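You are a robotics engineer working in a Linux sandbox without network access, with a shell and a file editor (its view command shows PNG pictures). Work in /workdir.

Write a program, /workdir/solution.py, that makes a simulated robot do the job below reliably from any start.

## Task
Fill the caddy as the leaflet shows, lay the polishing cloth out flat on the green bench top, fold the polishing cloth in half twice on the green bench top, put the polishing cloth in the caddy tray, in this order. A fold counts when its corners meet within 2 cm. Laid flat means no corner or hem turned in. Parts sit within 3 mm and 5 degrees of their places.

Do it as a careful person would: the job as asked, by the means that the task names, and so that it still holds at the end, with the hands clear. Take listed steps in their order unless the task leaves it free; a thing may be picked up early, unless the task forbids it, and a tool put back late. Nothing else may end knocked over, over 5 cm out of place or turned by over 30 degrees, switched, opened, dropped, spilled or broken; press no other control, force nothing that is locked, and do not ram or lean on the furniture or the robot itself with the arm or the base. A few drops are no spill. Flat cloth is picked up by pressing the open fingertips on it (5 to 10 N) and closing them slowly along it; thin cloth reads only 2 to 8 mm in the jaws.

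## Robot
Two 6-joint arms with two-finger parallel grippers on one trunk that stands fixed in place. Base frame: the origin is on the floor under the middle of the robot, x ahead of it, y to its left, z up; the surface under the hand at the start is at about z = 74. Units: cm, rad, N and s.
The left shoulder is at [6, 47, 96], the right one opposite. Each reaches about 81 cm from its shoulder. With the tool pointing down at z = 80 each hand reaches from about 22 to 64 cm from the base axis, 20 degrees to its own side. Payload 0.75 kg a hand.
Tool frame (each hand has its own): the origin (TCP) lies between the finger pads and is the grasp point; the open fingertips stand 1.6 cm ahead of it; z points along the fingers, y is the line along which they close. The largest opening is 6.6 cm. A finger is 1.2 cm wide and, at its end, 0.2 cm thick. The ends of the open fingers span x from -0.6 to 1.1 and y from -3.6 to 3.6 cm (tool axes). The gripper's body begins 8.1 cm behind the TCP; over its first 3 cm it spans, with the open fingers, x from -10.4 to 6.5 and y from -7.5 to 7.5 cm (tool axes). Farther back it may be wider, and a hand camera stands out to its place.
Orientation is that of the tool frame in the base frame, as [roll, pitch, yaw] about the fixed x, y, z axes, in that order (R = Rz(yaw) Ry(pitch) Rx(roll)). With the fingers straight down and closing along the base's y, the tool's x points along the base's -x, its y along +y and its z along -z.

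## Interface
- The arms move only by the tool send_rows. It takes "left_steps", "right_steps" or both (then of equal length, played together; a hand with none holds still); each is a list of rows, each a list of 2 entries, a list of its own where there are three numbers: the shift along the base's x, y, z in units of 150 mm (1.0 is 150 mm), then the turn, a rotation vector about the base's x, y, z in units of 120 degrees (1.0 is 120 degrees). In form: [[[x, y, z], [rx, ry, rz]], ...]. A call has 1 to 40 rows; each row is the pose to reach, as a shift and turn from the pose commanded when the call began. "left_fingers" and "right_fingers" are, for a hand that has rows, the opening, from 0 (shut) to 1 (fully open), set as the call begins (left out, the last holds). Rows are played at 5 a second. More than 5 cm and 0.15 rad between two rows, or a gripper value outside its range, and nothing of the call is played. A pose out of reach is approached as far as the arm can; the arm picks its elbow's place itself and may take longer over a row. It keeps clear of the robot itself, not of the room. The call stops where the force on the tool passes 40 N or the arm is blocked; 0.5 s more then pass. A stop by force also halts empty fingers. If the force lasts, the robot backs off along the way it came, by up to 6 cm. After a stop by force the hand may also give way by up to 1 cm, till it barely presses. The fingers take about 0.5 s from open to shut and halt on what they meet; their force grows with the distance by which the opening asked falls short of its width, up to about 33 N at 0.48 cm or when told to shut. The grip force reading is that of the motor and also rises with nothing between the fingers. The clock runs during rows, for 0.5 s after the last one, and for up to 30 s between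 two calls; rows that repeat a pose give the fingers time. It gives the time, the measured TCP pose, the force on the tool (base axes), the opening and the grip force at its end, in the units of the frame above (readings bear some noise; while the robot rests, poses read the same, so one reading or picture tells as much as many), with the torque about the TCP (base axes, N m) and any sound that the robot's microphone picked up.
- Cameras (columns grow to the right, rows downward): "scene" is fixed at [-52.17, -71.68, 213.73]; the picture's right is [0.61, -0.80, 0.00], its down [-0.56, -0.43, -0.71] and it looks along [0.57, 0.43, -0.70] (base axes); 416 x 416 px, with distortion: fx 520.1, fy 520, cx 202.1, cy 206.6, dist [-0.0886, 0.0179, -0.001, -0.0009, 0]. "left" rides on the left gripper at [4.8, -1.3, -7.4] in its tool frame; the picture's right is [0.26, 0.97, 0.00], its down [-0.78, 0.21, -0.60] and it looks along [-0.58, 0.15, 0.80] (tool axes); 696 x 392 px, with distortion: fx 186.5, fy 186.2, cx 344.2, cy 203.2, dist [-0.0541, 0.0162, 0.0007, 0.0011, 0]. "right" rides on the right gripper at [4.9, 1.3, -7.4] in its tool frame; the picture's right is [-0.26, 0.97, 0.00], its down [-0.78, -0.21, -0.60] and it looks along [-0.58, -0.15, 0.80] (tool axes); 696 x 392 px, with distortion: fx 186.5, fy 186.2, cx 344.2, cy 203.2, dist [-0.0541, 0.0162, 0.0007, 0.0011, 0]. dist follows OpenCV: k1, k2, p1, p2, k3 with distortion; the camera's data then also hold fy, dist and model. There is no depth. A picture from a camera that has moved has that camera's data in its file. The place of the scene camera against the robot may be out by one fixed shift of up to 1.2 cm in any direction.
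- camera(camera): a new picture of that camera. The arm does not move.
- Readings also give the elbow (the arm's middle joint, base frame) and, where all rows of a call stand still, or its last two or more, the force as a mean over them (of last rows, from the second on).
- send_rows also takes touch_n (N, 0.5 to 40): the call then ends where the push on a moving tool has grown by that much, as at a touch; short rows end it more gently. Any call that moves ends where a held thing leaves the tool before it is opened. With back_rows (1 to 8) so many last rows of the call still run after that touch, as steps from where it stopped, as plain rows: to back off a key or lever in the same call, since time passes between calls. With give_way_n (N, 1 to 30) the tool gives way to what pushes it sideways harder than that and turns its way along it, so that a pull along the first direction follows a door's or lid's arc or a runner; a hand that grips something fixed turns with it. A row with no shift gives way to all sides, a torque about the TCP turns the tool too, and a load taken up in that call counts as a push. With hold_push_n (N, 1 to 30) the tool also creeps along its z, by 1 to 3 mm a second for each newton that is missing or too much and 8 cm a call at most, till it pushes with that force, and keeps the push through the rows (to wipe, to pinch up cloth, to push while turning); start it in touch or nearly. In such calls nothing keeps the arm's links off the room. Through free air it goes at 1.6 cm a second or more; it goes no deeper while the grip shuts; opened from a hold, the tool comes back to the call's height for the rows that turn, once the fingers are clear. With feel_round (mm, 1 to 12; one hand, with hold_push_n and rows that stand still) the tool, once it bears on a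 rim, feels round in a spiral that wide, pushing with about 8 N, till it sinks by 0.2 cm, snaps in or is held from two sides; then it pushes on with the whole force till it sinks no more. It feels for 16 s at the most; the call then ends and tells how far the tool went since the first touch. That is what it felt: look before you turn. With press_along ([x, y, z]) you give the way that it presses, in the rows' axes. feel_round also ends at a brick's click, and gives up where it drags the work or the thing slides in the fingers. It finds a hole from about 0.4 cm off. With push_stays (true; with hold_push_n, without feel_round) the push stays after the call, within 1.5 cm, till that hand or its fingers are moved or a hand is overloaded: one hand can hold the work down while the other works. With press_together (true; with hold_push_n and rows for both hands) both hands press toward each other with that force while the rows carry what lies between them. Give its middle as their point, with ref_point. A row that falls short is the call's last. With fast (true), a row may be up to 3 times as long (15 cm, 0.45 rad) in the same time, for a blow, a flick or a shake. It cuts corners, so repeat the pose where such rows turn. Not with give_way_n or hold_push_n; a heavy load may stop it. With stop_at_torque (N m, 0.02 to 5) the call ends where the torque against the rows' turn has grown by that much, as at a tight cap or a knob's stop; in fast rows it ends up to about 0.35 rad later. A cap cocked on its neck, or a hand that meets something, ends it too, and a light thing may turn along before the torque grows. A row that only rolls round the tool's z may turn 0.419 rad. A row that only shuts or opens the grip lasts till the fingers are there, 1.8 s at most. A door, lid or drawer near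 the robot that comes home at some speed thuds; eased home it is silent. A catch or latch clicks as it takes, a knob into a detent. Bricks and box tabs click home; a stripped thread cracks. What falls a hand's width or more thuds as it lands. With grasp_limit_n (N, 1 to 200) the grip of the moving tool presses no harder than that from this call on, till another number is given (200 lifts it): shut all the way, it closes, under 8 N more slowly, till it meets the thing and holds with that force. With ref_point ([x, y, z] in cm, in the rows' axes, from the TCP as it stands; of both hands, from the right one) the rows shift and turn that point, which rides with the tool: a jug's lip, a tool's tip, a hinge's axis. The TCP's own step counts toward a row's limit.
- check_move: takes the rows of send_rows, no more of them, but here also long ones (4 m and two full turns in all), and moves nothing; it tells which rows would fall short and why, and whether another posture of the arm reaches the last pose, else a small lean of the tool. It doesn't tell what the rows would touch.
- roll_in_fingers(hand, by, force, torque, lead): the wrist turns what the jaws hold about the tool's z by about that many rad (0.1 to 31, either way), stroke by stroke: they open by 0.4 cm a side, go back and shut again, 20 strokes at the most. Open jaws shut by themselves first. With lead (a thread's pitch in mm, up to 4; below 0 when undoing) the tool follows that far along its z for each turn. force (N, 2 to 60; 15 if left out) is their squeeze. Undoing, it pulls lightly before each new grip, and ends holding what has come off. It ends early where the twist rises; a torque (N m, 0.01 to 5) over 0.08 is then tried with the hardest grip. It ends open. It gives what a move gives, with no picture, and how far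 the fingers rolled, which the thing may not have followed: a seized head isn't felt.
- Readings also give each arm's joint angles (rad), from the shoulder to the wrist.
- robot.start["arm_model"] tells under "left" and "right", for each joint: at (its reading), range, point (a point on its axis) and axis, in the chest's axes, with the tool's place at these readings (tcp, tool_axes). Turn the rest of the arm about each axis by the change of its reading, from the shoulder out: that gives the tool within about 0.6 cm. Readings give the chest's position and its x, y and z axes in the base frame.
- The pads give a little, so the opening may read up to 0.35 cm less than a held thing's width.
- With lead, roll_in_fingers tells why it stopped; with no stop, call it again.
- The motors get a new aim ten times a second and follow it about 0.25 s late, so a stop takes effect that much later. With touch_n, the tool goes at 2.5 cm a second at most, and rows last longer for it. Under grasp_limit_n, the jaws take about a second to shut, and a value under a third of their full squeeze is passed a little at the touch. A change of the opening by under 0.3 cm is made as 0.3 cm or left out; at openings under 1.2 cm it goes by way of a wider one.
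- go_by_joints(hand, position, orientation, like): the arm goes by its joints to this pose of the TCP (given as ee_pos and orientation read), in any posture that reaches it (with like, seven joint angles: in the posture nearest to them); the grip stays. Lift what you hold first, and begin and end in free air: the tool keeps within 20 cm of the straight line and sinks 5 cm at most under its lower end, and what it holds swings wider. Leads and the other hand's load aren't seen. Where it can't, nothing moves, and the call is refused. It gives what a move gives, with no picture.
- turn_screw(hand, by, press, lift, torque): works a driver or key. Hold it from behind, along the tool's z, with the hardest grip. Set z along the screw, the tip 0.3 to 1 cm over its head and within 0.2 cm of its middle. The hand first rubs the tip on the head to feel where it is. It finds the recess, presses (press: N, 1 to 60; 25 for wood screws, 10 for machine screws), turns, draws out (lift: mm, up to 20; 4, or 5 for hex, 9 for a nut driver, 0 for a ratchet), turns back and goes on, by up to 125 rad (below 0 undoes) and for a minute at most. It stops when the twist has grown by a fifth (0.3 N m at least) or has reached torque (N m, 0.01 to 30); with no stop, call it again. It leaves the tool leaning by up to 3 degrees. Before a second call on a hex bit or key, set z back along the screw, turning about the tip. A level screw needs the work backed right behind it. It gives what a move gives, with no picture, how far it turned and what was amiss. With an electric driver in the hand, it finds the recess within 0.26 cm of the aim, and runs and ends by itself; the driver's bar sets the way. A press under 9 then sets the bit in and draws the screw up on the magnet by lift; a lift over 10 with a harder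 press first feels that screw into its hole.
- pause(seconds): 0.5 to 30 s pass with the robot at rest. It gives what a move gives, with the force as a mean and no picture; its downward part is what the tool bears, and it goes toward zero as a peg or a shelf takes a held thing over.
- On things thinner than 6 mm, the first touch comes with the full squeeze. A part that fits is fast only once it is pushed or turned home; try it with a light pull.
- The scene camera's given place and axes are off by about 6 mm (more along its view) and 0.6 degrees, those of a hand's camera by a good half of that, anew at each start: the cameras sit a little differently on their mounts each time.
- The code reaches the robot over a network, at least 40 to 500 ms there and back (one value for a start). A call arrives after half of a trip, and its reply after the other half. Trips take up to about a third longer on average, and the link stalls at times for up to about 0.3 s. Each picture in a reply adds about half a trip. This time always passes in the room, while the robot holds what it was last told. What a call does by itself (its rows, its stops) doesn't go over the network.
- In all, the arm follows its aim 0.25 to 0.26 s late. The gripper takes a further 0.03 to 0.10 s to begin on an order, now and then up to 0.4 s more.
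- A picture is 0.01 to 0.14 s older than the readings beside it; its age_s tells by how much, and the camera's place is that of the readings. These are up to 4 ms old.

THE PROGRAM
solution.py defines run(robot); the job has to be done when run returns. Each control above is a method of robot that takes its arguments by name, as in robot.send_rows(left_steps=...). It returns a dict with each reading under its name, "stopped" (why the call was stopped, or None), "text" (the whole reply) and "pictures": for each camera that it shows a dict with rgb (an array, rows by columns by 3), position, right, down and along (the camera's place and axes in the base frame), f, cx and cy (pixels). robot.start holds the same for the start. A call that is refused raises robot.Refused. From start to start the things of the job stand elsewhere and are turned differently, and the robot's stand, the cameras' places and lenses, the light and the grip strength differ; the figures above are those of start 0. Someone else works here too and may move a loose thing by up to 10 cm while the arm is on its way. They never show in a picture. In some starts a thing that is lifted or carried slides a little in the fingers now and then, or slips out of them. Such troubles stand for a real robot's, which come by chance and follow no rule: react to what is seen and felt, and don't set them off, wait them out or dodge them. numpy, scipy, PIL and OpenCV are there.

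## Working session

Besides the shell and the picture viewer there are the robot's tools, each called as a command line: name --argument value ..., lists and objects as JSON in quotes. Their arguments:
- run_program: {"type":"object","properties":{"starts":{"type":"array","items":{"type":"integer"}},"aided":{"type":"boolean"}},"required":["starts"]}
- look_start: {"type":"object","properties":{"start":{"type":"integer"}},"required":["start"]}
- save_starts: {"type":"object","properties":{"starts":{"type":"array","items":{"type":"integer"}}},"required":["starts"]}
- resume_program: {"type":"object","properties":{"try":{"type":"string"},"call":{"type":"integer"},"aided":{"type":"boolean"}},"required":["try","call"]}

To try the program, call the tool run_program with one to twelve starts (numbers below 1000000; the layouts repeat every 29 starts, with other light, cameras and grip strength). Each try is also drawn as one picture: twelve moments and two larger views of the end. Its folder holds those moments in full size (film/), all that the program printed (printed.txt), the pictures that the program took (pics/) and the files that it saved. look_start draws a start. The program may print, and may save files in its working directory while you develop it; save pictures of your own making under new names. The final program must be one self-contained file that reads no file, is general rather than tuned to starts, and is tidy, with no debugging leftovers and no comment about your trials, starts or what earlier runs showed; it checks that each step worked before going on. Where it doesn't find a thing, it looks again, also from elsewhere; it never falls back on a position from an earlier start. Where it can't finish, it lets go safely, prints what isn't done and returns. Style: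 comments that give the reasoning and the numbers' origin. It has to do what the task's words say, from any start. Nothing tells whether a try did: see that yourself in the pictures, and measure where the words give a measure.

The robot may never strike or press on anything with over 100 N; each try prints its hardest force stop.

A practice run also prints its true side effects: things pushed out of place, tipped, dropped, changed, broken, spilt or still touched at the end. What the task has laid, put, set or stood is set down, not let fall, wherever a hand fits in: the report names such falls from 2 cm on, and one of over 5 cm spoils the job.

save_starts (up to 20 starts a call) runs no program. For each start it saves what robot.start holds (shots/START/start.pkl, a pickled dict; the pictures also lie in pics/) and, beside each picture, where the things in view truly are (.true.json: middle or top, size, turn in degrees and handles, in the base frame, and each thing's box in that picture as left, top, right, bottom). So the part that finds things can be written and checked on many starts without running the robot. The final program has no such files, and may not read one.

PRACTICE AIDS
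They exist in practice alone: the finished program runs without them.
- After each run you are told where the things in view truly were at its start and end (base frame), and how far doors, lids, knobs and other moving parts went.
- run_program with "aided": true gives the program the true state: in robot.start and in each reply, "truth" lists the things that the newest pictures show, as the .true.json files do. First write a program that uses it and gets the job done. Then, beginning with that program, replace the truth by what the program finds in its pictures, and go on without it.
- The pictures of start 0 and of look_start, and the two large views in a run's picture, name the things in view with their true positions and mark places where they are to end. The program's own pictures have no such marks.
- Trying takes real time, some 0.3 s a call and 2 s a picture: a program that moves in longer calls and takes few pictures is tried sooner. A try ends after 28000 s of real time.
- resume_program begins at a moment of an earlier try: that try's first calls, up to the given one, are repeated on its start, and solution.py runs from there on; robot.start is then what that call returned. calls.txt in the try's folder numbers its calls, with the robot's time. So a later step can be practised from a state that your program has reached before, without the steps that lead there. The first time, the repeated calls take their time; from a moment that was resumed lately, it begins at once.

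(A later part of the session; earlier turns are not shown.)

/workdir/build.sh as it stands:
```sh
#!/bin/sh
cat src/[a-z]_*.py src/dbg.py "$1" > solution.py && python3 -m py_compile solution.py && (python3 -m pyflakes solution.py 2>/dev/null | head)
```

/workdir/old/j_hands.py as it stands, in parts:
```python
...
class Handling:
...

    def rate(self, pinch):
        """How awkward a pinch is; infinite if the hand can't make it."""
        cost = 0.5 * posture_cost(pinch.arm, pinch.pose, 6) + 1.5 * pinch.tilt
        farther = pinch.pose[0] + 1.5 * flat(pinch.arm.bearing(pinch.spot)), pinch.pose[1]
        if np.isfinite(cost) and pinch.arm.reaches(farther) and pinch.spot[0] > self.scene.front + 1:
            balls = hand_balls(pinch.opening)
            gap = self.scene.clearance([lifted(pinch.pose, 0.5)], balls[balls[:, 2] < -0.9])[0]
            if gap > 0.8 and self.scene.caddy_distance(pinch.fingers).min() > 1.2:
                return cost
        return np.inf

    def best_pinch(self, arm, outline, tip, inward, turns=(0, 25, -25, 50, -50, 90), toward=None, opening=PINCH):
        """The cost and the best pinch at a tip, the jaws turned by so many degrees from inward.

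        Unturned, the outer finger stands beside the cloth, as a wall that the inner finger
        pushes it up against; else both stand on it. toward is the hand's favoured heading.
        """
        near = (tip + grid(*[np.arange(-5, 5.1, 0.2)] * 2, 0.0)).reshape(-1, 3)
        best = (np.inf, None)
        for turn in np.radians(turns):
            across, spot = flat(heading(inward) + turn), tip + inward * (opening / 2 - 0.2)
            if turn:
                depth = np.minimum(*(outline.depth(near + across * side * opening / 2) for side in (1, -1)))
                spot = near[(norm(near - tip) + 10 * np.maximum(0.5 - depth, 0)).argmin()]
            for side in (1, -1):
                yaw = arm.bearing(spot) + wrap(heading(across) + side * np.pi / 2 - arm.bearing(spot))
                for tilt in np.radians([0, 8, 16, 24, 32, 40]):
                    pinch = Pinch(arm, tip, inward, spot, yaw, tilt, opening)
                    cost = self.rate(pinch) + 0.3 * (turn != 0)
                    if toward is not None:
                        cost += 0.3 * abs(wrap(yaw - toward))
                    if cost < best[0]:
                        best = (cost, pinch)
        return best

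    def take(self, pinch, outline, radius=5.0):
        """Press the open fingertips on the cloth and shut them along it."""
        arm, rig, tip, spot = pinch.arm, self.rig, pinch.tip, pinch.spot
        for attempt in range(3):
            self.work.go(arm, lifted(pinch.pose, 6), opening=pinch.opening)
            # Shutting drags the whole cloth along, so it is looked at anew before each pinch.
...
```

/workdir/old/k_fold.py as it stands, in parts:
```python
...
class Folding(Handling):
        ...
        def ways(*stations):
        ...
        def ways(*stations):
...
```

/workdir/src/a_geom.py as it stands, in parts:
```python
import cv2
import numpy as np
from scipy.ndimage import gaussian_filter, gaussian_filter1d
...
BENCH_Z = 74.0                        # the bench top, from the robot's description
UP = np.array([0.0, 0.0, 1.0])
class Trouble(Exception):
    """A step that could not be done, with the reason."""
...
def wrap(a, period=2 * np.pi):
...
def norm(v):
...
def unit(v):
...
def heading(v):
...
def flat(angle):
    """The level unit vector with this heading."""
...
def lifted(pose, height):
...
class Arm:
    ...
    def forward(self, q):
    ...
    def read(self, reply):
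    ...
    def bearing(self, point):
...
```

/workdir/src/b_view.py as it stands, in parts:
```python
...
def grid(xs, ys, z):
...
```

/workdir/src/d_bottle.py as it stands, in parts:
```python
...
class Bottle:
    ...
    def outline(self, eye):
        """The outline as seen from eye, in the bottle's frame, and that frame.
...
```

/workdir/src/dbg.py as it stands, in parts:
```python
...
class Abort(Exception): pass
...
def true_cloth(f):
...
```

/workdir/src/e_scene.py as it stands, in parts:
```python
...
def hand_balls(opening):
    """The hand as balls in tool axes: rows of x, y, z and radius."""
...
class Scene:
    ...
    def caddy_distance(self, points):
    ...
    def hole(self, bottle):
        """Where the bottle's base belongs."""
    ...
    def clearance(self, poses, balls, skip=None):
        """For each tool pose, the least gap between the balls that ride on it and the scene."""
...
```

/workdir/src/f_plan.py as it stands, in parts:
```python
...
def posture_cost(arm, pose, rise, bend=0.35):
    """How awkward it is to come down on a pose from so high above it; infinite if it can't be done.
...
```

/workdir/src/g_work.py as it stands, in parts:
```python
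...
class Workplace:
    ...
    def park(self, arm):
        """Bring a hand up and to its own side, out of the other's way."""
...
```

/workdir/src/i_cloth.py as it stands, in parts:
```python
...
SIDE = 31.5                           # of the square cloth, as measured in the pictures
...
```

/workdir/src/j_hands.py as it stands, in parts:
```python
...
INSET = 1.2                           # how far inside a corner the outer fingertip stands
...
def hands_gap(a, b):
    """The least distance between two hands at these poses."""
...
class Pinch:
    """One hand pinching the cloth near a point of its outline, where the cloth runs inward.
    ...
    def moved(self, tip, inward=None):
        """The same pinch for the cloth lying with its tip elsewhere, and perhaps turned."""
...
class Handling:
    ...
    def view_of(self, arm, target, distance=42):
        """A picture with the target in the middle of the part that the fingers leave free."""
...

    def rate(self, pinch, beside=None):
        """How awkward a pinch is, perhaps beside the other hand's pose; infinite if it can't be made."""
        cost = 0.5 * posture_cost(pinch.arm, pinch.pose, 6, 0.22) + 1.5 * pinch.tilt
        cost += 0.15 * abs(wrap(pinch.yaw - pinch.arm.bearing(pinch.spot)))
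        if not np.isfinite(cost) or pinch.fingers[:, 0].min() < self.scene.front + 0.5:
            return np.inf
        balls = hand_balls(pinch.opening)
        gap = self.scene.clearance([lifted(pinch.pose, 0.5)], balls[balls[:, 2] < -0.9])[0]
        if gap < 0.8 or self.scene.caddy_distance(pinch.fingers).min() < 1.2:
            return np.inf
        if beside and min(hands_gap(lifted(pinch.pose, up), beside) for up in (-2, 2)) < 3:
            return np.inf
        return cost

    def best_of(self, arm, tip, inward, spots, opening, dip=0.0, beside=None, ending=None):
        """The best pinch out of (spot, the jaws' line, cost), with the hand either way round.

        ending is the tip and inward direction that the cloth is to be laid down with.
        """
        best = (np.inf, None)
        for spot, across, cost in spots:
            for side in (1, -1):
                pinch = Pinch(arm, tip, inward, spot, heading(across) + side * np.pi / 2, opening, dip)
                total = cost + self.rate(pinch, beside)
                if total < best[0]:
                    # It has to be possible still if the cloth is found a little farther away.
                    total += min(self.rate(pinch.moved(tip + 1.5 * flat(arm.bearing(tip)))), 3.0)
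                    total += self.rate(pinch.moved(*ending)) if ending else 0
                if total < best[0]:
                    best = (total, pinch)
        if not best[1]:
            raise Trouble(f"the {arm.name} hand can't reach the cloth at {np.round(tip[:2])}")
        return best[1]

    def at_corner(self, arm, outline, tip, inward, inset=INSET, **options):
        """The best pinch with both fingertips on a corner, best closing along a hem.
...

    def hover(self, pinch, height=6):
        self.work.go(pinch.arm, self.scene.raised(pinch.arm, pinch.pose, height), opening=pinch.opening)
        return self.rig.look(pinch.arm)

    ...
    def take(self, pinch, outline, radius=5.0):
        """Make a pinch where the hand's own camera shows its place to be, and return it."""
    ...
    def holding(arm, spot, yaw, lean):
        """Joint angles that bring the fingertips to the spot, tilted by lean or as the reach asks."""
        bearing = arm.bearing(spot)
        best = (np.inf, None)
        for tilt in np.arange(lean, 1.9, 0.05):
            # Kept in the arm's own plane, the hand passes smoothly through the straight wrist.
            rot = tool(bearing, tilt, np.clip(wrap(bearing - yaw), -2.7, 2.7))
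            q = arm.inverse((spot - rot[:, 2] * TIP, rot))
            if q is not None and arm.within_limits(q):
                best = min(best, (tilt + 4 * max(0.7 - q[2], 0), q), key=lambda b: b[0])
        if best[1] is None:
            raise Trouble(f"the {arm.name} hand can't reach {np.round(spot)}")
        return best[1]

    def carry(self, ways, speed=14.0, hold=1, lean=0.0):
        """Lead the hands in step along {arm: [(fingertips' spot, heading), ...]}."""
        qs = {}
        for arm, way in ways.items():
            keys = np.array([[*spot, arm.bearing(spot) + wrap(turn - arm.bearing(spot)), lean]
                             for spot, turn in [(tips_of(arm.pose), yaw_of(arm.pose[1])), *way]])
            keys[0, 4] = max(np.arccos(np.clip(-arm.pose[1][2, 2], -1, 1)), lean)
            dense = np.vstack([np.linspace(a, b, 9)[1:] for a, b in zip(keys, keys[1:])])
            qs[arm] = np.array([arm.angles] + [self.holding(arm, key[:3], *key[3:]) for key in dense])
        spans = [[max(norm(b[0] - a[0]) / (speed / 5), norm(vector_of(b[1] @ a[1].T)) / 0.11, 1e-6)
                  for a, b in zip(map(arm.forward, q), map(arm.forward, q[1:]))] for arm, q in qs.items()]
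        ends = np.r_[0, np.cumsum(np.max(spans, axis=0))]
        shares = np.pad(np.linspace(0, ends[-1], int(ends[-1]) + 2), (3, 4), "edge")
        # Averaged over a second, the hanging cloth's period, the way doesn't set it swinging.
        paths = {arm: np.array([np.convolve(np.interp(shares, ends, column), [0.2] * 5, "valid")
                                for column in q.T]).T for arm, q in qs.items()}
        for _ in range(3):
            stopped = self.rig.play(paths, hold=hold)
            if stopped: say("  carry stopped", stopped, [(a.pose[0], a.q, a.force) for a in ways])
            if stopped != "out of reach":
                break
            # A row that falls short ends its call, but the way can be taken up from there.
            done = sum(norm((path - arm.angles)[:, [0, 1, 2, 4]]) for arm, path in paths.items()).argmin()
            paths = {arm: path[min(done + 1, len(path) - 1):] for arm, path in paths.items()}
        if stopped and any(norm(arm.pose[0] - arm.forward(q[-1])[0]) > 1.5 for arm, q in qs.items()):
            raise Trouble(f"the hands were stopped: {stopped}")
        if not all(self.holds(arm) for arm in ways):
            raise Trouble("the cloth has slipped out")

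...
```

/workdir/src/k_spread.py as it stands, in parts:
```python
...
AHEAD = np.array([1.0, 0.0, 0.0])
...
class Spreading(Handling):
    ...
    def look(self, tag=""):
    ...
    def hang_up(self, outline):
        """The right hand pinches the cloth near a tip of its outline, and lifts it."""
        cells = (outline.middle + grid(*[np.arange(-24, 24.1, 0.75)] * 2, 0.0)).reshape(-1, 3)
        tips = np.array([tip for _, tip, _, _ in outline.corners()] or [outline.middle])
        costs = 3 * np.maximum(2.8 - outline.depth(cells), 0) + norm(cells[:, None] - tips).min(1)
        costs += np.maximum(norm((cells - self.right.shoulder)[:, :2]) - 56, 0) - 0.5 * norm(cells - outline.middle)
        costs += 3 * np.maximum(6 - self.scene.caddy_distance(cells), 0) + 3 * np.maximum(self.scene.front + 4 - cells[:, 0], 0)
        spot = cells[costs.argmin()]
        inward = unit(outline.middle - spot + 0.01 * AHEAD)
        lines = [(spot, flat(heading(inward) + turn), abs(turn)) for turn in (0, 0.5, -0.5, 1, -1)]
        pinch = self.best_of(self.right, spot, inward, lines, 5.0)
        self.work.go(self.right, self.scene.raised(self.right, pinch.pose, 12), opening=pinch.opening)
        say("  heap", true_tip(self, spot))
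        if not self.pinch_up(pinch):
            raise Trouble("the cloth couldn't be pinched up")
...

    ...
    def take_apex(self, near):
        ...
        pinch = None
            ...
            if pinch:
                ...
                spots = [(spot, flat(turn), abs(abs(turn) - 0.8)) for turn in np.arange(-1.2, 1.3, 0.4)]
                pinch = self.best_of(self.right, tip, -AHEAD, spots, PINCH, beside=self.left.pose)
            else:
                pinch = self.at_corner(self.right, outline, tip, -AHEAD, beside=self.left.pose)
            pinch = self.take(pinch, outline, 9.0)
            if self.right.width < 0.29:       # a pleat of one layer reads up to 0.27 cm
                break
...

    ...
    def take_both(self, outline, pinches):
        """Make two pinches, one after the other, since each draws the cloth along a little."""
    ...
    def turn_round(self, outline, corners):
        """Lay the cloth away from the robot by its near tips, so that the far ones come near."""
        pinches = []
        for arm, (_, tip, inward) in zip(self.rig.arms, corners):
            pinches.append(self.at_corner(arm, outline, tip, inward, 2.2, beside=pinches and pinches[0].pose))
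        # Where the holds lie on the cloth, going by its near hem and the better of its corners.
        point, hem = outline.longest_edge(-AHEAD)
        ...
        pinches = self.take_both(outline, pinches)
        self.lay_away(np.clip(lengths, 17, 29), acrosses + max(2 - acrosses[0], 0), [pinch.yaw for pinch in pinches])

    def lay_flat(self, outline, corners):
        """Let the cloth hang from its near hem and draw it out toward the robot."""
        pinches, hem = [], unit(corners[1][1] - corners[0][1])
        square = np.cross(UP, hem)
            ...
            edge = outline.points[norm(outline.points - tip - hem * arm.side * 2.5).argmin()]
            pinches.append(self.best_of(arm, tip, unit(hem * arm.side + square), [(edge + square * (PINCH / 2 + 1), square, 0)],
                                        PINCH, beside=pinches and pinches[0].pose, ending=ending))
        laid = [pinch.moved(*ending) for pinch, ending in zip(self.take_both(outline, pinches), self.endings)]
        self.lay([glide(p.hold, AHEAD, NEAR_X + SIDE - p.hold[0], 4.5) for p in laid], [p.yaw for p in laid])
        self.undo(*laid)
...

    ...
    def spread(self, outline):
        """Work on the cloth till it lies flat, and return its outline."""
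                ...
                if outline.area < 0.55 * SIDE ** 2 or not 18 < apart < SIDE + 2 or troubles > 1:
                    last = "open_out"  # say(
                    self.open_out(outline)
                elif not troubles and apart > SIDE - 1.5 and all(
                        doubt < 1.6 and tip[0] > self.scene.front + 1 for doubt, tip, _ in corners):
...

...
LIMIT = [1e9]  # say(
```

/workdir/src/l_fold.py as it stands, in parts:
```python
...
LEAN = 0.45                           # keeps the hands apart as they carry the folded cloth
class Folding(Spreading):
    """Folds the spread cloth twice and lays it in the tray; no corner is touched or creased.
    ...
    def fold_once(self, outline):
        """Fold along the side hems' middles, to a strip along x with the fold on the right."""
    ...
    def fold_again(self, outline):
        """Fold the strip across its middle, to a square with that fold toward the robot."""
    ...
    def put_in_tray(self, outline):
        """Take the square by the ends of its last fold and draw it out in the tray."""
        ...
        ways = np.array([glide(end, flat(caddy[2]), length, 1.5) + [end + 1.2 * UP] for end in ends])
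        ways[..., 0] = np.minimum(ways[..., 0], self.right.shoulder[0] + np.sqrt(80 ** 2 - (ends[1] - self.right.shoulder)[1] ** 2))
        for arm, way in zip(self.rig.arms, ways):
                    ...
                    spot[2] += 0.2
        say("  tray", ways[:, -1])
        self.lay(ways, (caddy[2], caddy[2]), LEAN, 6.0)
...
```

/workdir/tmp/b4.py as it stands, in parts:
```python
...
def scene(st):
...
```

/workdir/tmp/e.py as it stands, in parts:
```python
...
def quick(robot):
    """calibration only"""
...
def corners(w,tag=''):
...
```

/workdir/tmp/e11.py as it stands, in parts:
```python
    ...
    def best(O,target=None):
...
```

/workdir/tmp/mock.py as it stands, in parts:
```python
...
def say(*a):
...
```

```bash
cd /workdir; python3 - <<'EOF'
def sub(f,a,b,n=1):
    s=open(f).read(); assert s.count(a)>=1,(f,a); open(f,'w').write(s.replace(a,b) if n==0 else s.replace(a,b,n))
def between(f,a,b,new):
    s=open(f).read(); i=s.index(a); j=s.index(b,i); open(f,'w').write(s[:i]+new+s[j:])
J='src/j_hands.py'; K='src/k_spread.py'; L='src/l_fold.py'
between(J,"    def rate(","    def hover(",'''    def rate(self, pinch):
        """How awkward a pinch is; infinite if it can't be made."""
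        cost = 0.5 * posture_cost(pinch.arm, pinch.pose, 6, 0.22) + 1.5 * pinch.tilt
        cost += 0.15 * abs(wrap(pinch.yaw - pinch.arm.bearing(pinch.spot)))
        if not np.isfinite(cost) or pinch.fingers[:, 0].min() < self.scene.front + 0.5:
            return np.inf
        balls = hand_balls(pinch.opening)
        gap = self.scene.clearance([lifted(pinch.pose, 0.5)], balls[balls[:, 2] < -0.9])[0]
        return cost if gap > 0.8 and self.scene.caddy_distance(pinch.fingers).min() > 1.2 else np.inf

    def choices(self, arm, tip, inward, spots, opening=PINCH, ending=None):
        """(cost, pinch) for each of (spot, the jaws' line, cost), with the hand either way round.

        ending is the tip and inward direction that the cloth is to be laid down with.
        """
        found = []
        for spot, across, cost in spots:
            for side in (1, -1):
                pinch = Pinch(arm, tip, inward, spot, heading(across) + side * np.pi / 2, opening)
                total = cost + self.rate(pinch) + (self.rate(pinch.moved(*ending)) if ending else 0)
                if np.isfinite(total):
                    # It should be possible still if the cloth is found a little farther away.
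                    found.append((total + min(self.rate(pinch.moved(tip + 1.5 * flat(arm.bearing(tip)))), 3.0), pinch))
        return found

    def at_corner(self, arm, outline, tip, inward, inset=INSET):
        """The choices with both fingertips on a corner; along its diagonal they often slide over it."""
        near = (tip + grid(*[np.arange(-9, 9.1, 0.2)] * 2, 0.0)).reshape(-1, 3)
        spots = []
        for turn in np.arange(-1.6, 1.3, 0.4):
            across = flat(heading(inward) + turn)
            fingers = near + across * PINCH / 2 * np.array([1, -1])[:, None, None]
            depth = np.minimum(outline.depth(fingers), fingers[..., 0] - self.scene.front).min(0)
            spot = near[(norm(near - tip) + 10 * np.maximum(0.7 * inset - depth, 0)).argmin()]
            spots.append((spot, across, abs(abs(turn) - 0.8)))
        return self.choices(arm, tip, inward, spots)

    @staticmethod
    def best_of(*choices, beside=None):
        """The best pinches, one from each hand's choices, that keep the hands clear of each other."""
        for picks in sorted(product(*choices), key=lambda picks: sum(cost for cost, _ in picks)):
            poses = [pinch.pose for _, pinch in picks] + ([beside] if beside else [])
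            if len(poses) < 2 or min(hands_gap(lifted(poses[0], up), poses[1]) for up in (-2, 2)) > 3:
                return [pinch for _, pinch in picks]
        raise Trouble("the hands can't reach the cloth")

''')
sub(J,'''tilted by lean or as the reach asks."""''','''tilted by lean or as the reach asks, or None."""''')
sub(J,'''        if best[1] is None:
            raise Trouble(f"the {arm.name} hand can't reach {np.round(spot)}")
        return best[1]

    def carry''','''        return best[1]

    def carry''')
sub(J,'''            qs[arm] = np.array([arm.angles] + [self.holding(arm, key[:3], *key[3:]) for key in dense])
''','''            path = [self.holding(arm, key[:3], *key[3:]) for key in dense]
            if any(q is None for q in path):
                raise Trouble(f"the {arm.name} hand can't reach as far as the cloth is to go")
            qs[arm] = np.array([arm.angles] + path)
''')
sub('src/a_geom.py',"import cv2\n","from itertools import product\n\nimport cv2\n")
sub(K,"pinch = self.best_of(self.right, spot, inward, lines, 5.0)","pinch, = self.best_of(self.choices(self.right, spot, inward, lines, 5.0))")
sub(K,'''                pinch = self.best_of(self.right, tip, -AHEAD, spots, PINCH, beside=self.left.pose)
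            else:
                pinch = self.at_corner(self.right, outline, tip, -AHEAD, beside=self.left.pose)
            pinch = self.take(pinch, outline, 9.0)
''','''                choices = self.choices(self.right, tip, -AHEAD, spots)
            else:
                choices = self.at_corner(self.right, outline, tip, -AHEAD)
            pinch = self.take(self.best_of(choices, beside=self.left.pose)[0], outline, 9.0)
''')
sub(K,'''        pinches = []
        for arm, (_, tip, inward) in zip(self.rig.arms, corners):
            pinches.append(self.at_corner(arm, outline, tip, inward, 2.2, beside=pinches and pinches[0].pose))
''','''        pinches = self.best_of(*(self.at_corner(arm, outline, tip, inward, 1.8)
                                 for arm, (_, tip, inward) in zip(self.rig.arms, corners)))
''')
sub(K,"acrosses + max(2 - acrosses[0], 0), [pinch.yaw for pinch in pinches])","acrosses - acrosses[0] + np.clip(acrosses[0], 2, 7), [pinch.yaw for pinch in pinches])")
sub(K,'''        pinches, hem = [], unit(corners[1][1] - corners[0][1])''','''        choices, hem = [], unit(corners[1][1] - corners[0][1])''')
sub(K,'''            pinches.append(self.best_of(arm, tip, unit(hem * arm.side + square), [(edge + square * (PINCH / 2 + 1), square, 0)],
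                                        PINCH, beside=pinches and pinches[0].pose, ending=ending))
        laid = [pinch.moved(*ending) for pinch, ending in zip(self.take_both(outline, pinches), self.endings)]
''','''            choices.append(self.choices(arm, tip, unit(hem * arm.side + square),
                                        [(edge + square * (PINCH / 2 + 1), square, 0)], ending=ending))
        pinches = self.take_both(outline, self.best_of(*choices))
        laid = [pinch.moved(*ending) for pinch, ending in zip(pinches, self.endings)]
''')
between(L,"        ways[..., 0] = np.minimum","        say(\"  tray\"",'''        for spots in ways.transpose(1, 0, 2):
            for arm, spot in zip(self.rig.arms, spots):
                for _ in range(40):   # nearer as far as the reach asks, higher as far as the wall does
                    q = self.holding(arm, spot + 0.5 * AHEAD, caddy[2], LEAN)
                    if q is None:
                        spots[:, 0] -= 0.3
                    elif self.scene.clearance([arm.forward(q)], hand_balls(1.6))[0] < 0.4:
                        spot[2] += 0.2
                    else:
                        break
''')
EOF
cd tmp; time python3 mock6.py 14 19 24 29 2>&1 | cut -c1-220 | grep -v "^-- \(flat\|turn\)"; python3 mock6.py 19 29 -f -v | grep -v "hang\|laid\|LOOK\|level" | cut -c1-200
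```

```text
===== 14
-- open_out 4
cpu 2.500291585922241
-- open_out 101
cpu 5.72089958190918
-- fold1 800
-- fold2 852
-- fold2 896
-- tray 936
-- end 979
-- tray 979
-- end 1022
-- let_go 1022
-- let_go 1055
===== 19
-- open_out 4
cpu 2.5346760749816895
-- open_out 100
cpu 5.705624341964722
  MOCK hands 1.7 [ 34.77 -17.69  90.83]
-- fold1 793
-- fold2 846
-- fold2 887
-- tray 927
-- end 969
-- tray 969
-- end 1011
-- let_go 1011
-- let_go 1044
===== 24
-- open_out 4
cpu 2.3278889656066895
-- open_out 100
cpu 5.544221639633179
  MOCK hands 1.7 [ 34.77 -17.69  90.83]
-- fold1 794
-- fold2 846
-- fold2 887
-- tray 927
-- end 970
-- tray 970
-- end 1012
-- let_go 1012
-- let_go 1045
===== 29
-- open_out 4
cpu 2.3999898433685303
-- open_out 100
cpu 5.61752462387085
  MOCK hands 1.7 [ 34.77 -17.69  90.83]
-- fold1 793
-- fold2 845
-- fold2 886
-- tray 926
-- end 970
-- tray 970
-- end 1012
-- let_go 1012
-- let_go 1045
===== 19
-- fold1 4
  sighted right 10 [0.2, 0.0] [-0.2, 0.0] 0.0 [0.9800000190734863, 0.9599999785423279] [44.32, -27.15, 74.2] 0.0
  sighted left 12 [0.0, 0.0] [-0.2, 0.0] 0.2 [0.9800000190734863, 0.9300000071525574] [44.32, 1.65, 74.2] 8.02
  pressed [[[0.0, -0.0, -0.15], np.int64(9)], [[0.0, -0.0, -0.15], np.int64(9)]]
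  shut [[[0.0, -0.0, -0.15], 0.2, 20], [[-0.0, -0.0, -0.15], 0.2, 20]]
  up [0.2, 0.2] 35.4 T[[28.5,3.0,0.1],[28.5,-28.5,0.1],[60.0,-28.5,0.1],[60.0,3.0,0.1]] open 1 top 74
-- fold2 51
  scoop 0.51 [[43.21, -1.02, 74.2], [43.18, -13.29, 74.2]] 2.54
  sighted right 30 [3.2, 0.0] [0.0, 0.0] 0.0 [0.9599999785423279, 0.9700000286102295] [43.18, -13.29, 74.2] 0.0
  sighted left 32 [4.0, -0.2] [0.0, -0.2] 0.2 [0.9599999785423279, 0.9399999976158142] [43.21, -1.02, 74.2] 0.0
  pressed [[[0.0, 0.0, -0.15], np.int64(9)], [[0.0, -0.0, -0.15], np.int64(9)]]
  shut [[[0.0, 0.0, -0.15], 0.2, 20], [[0.0, 0.0, -0.15], 0.2, 20]]
  up [0.2, 0.2] 78.9 T[[27.0,0.5,0.1],[27.0,-14.8,0.1],[58.5,-14.8,0.1],[58.5,0.5,0.1]] open 1 top 74
-- fold2 92
  scoop 0.51 [[44.66, -2.62, 74.2], [44.61, -14.89, 74.2]] 2.57
  sighted right 52 [4.0, 0.2] [0.0, 0.0] 0.2 [0.9700000286102295, 0.9300000071525574] [44.61, -14.89, 74.2] 0.0
  sighted left 54 [4.0, -0.2] [0.0, 0.0] 0.0 [0.6800000071525574, 0.9399999976158142] [44.66, -2.62, 74.2] 12.03
  pressed [[[-0.0, 0.0, -0.15], np.int64(9)], [[-0.0, -0.0, -0.15], np.int64(9)]]
  shut [[[-0.0, 0.0, -0.15], 0.2, 20], [[-0.0, -0.0, -0.15], 0.2, 20]]
  up [0.2, 0.2] 119.0 T[[28.5,-1.0,0.1],[28.5,-16.3,0.1],[60.0,-16.3,0.1],[60.0,-1.0,0.1]] open 1 top 74
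-- tray 132
  scoop 0.11 [[32.15, -1.02, 74.2], [32.16, -13.29, 74.2]] 2.54
  sighted right 72 [0.0, 0.0] [0.0, 0.0] 0.0 [0.949999988079071, 0.9599999785423279] [32.16, -13.29, 74.2] 0.0
  sighted left 74 [0.2, -0.2] [0.0, -0.2] 0.2 [0.9399999976158142, 0.9399999976158142] [32.15, -1.02, 74.2] 0.0
  pressed [[[0.0, 0.0, -0.15], np.int64(9)], [[-0.0, -0.0, -0.15], np.int64(9)]]
  shut [[[0.0, -0.0, -0.15], 0.2, 20], [[-0.0, -0.0, -0.15], 0.2, 20]]
  up [0.2, 0.2] 157.0 T[[30.5,0.5,0.1],[30.5,-14.8,0.1],[46.0,-14.8,0.1],[46.0,0.5,0.1]] open 1 top 74
  tray [[33.42, 25.04, 75.8], [33.42, 12.96, 75.8]]
-- end 175
-- tray 175
  scoop 0.11 [[33.71, -1.02, 74.2], [33.72, -13.3, 74.2]] 2.55
  sighted right 93 [0.0, 0.0] [0.0, 0.0] 0.0 [0.9900000095367432, 0.9300000071525574] [33.72, -13.3, 74.2] 0.0
  sighted left 95 [0.0, -0.2] [0.0, -0.2] 0.2 [0.9700000286102295, 0.9399999976158142] [33.71, -1.02, 74.2] 0.0
  pressed [[[0.0, -0.0, -0.15], np.int64(9)], [[0.0, 0.0, -0.15], np.int64(9)]]
  shut [[[0.0, -0.0, -0.15], 0.2, 20], [[0.0, -0.0, -0.15], 0.2, 20]]
  up [0.2, 0.2] 198.3 T[[32.0,0.5,0.1],[32.0,-14.8,0.1],[47.5,-14.8,0.1],[47.5,0.5,0.1]] open 1 top 74
  tray [[33.42, 25.04, 75.8], [33.42, 12.96, 75.8]]
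-- end 216
===== 29
-- fold1 4
  sighted right 8 [0.2, 0.2] [-0.2, 0.2] 0.2 [0.949999988079071, 0.9700000286102295] [44.4, -27.2, 74.2] 0.0
  sighted left 10 [0.2, -0.2] [-0.2, -0.2] 0.2 [0.9399999976158142, 0.949999988079071] [44.38, 1.76, 74.2] 8.02
  pressed [[[-0.0, 0.0, -0.15], np.int64(9)], [[-0.0, -0.0, -0.15], np.int64(9)]]
  shut [[[-0.0, 0.0, -0.15], 0.2, 20], [[-0.0, -0.0, -0.15], 0.2, 20]]
  up [0.2, 0.2] 31.7 T[[28.5,3.0,0.1],[28.5,-28.5,0.1],[60.0,-28.5,0.1],[60.0,3.0,0.1]] open 1 top 74
-- fold2 48
  scoop 0.51 [[43.2, -1.02, 74.2], [43.2, -13.36, 74.2]] 2.61
  sighted right 28 [3.2, 0.2] [0.0, 0.0] 0.2 [0.9399999976158142, 0.9700000286102295] [43.2, -13.36, 74.2] 0.0
  sighted left 30 [4.0, -0.2] [0.0, -0.2] 0.2 [0.9700000286102295, 0.9399999976158142] [43.2, -1.02, 74.2] 0.0
  pressed [[[0.0, -0.0, -0.15], np.int64(9)], [[-0.0, -0.0, -0.15], np.int64(9)]]
  shut [[[0.0, -0.0, -0.15], 0.2, 20], [[-0.0, -0.0, -0.15], 0.2, 20]]
  up [0.2, 0.2] 75.2 T[[27.0,0.5,0.1],[27.0,-14.8,0.1],[58.5,-14.8,0.1],[58.5,0.5,0.1]] open 1 top 74
-- fold2 88
  scoop 0.51 [[44.65, -2.62, 74.2], [44.61, -14.89, 74.2]] 2.57
  sighted right 50 [4.0, 0.2] [0.0, 0.0] 0.2 [0.9700000286102295, 0.9300000071525574] [44.61, -14.89, 74.2] 0.0
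  sighted left 52 [4.0, 0.0] [0.0, 0.0] 0.0 [0.6700000166893005, 0.9399999976158142] [44.65, -2.62, 74.2] 12.03
  pressed [[[0.0, -0.0, -0.15], np.int64(9)], [[-0.0, -0.0, -0.15], np.int64(9)]]
  shut [[[0.0, 0.0, -0.15], 0.2, 20], [[0.0, -0.0, -0.15], 0.2, 20]]
  up [0.2, 0.2] 115.3 T[[28.5,-1.0,0.1],[28.5,-16.3,0.1],[60.0,-16.3,0.1],[60.0,-1.0,0.1]] open 1 top 74
-- tray 129
  scoop 0.11 [[32.15, -1.02, 74.2], [32.16, -13.3, 74.2]] 2.54
  sighted right 70 [0.0, 0.0] [-0.2, 0.0] 0.0 [0.949999988079071, 0.9599999785423279] [32.16, -13.3, 74.2] 0.0
  sighted left 72 [0.2, -0.2] [0.0, -0.2] 0.2 [0.9399999976158142, 0.9399999976158142] [32.15, -1.02, 74.2] 0.0
  pressed [[[0.0, -0.0, -0.15], np.int64(9)], [[0.0, 0.0, -0.15], np.int64(9)]]
  shut [[[0.0, -0.0, -0.15], 0.2, 20], [[0.0, -0.0, -0.15], 0.2, 20]]
  up [0.2, 0.2] 153.3 T[[30.5,0.5,0.1],[30.5,-14.8,0.1],[46.0,-14.8,0.1],[46.0,0.5,0.1]] open 1 top 74
  tray [[30.13, 33.74, 75.8], [30.13, 21.66, 78.6]]
-- end 172
-- tray 172
  scoop 0.11 [[33.72, -1.02, 74.2], [33.72, -13.3, 74.2]] 2.54
  sighted right 91 [0.0, 0.0] [0.0, 0.0] 0.0 [0.9900000095367432, 0.9399999976158142] [33.72, -13.3, 74.2] 0.0
  sighted left 93 [0.0, -0.2] [0.0, -0.2] 0.2 [0.9700000286102295, 0.9399999976158142] [33.72, -1.02, 74.2] 0.0
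  pressed [[[0.0, -0.0, -0.15], np.int64(9)], [[0.0, -0.0, -0.15], np.int64(9)]]
  shut [[[0.0, -0.0, -0.15], 0.2, 20], [[0.0, -0.0, -0.15], 0.2, 20]]
  up [0.2, 0.2] 195.2 T[[32.0,0.5,0.1],[32.0,-14.8,0.1],[47.5,-14.8,0.1],[47.5,0.5,0.1]] open 1 top 74
  tray [[30.13, 33.74, 75.8], [30.13, 21.66, 78.6]]
-- end 214
real	1m49.343s
user	1m48.088s
sys	0m2.056s
```

```bash
cd /workdir; python3 - <<'EOF'
def sub(f,a,b,n=1):
    s=open(f).read(); assert s.count(a)>=1,(f,a); open(f,'w').write(s.replace(a,b) if n==0 else s.replace(a,b,n))
L='src/l_fold.py'; K='src/k_spread.py'
sub(L,'''                    if q is None:
                        spots[:, 0] -= 0.3
                    elif self.scene''','''                    if q is None and spot[2] > BENCH_Z + 5:
                        spots[:, 0] -= 0.3
                    elif q is None or self.scene''')
sub(K,'''                    last = "open_out"  # say(
''','''                    last = "open_out"  # say(
                    if self.rig.robot.t > LIMIT[0] - 130: raise Abort("late")  # say(
''')
EOF
cat > tmp/e18.py <<'EOF'
def seat(w):
    for b in w.scene.bottles: b.base,b.axis,b.seated=w.scene.hole(b),UP,True
def main(robot):
    w=quick(robot); seat(w); F=Folding(w); LIMIT[0]=520
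    try: O=F.spread(F.look('heap'))
    except Abort: return
    say('FLAT',robot.n,robot.t); F.fold_once(O); O=F.look('fold1')
    if not .42*SIDE**2<O.area<.6*SIDE**2: return
    F.fold_again(O); O=F.look('fold2')
    if O.area>.36*SIDE**2: return
    F.put_in_tray(O); w.park(w.right)
    F.view_of(F.left,[40,w.scene.caddy[1],74],26); say('END',robot.n,robot.t,true_cloth(F))
EOF
cd tmp; python3 mock6.py 29 -f -v | grep "tray\|MOCK" | cut -c1-200; cd ..; cat tmp/x.py tmp/e18.py > tmp/e.py; ./build.sh tmp/e.py
```

```text
-- tray 129
  tray [[33.42, 33.74, 75.8], [33.42, 21.66, 78.2]]
-- tray 172
  tray [[33.42, 33.74, 75.8], [33.42, 21.66, 78.2]]
```

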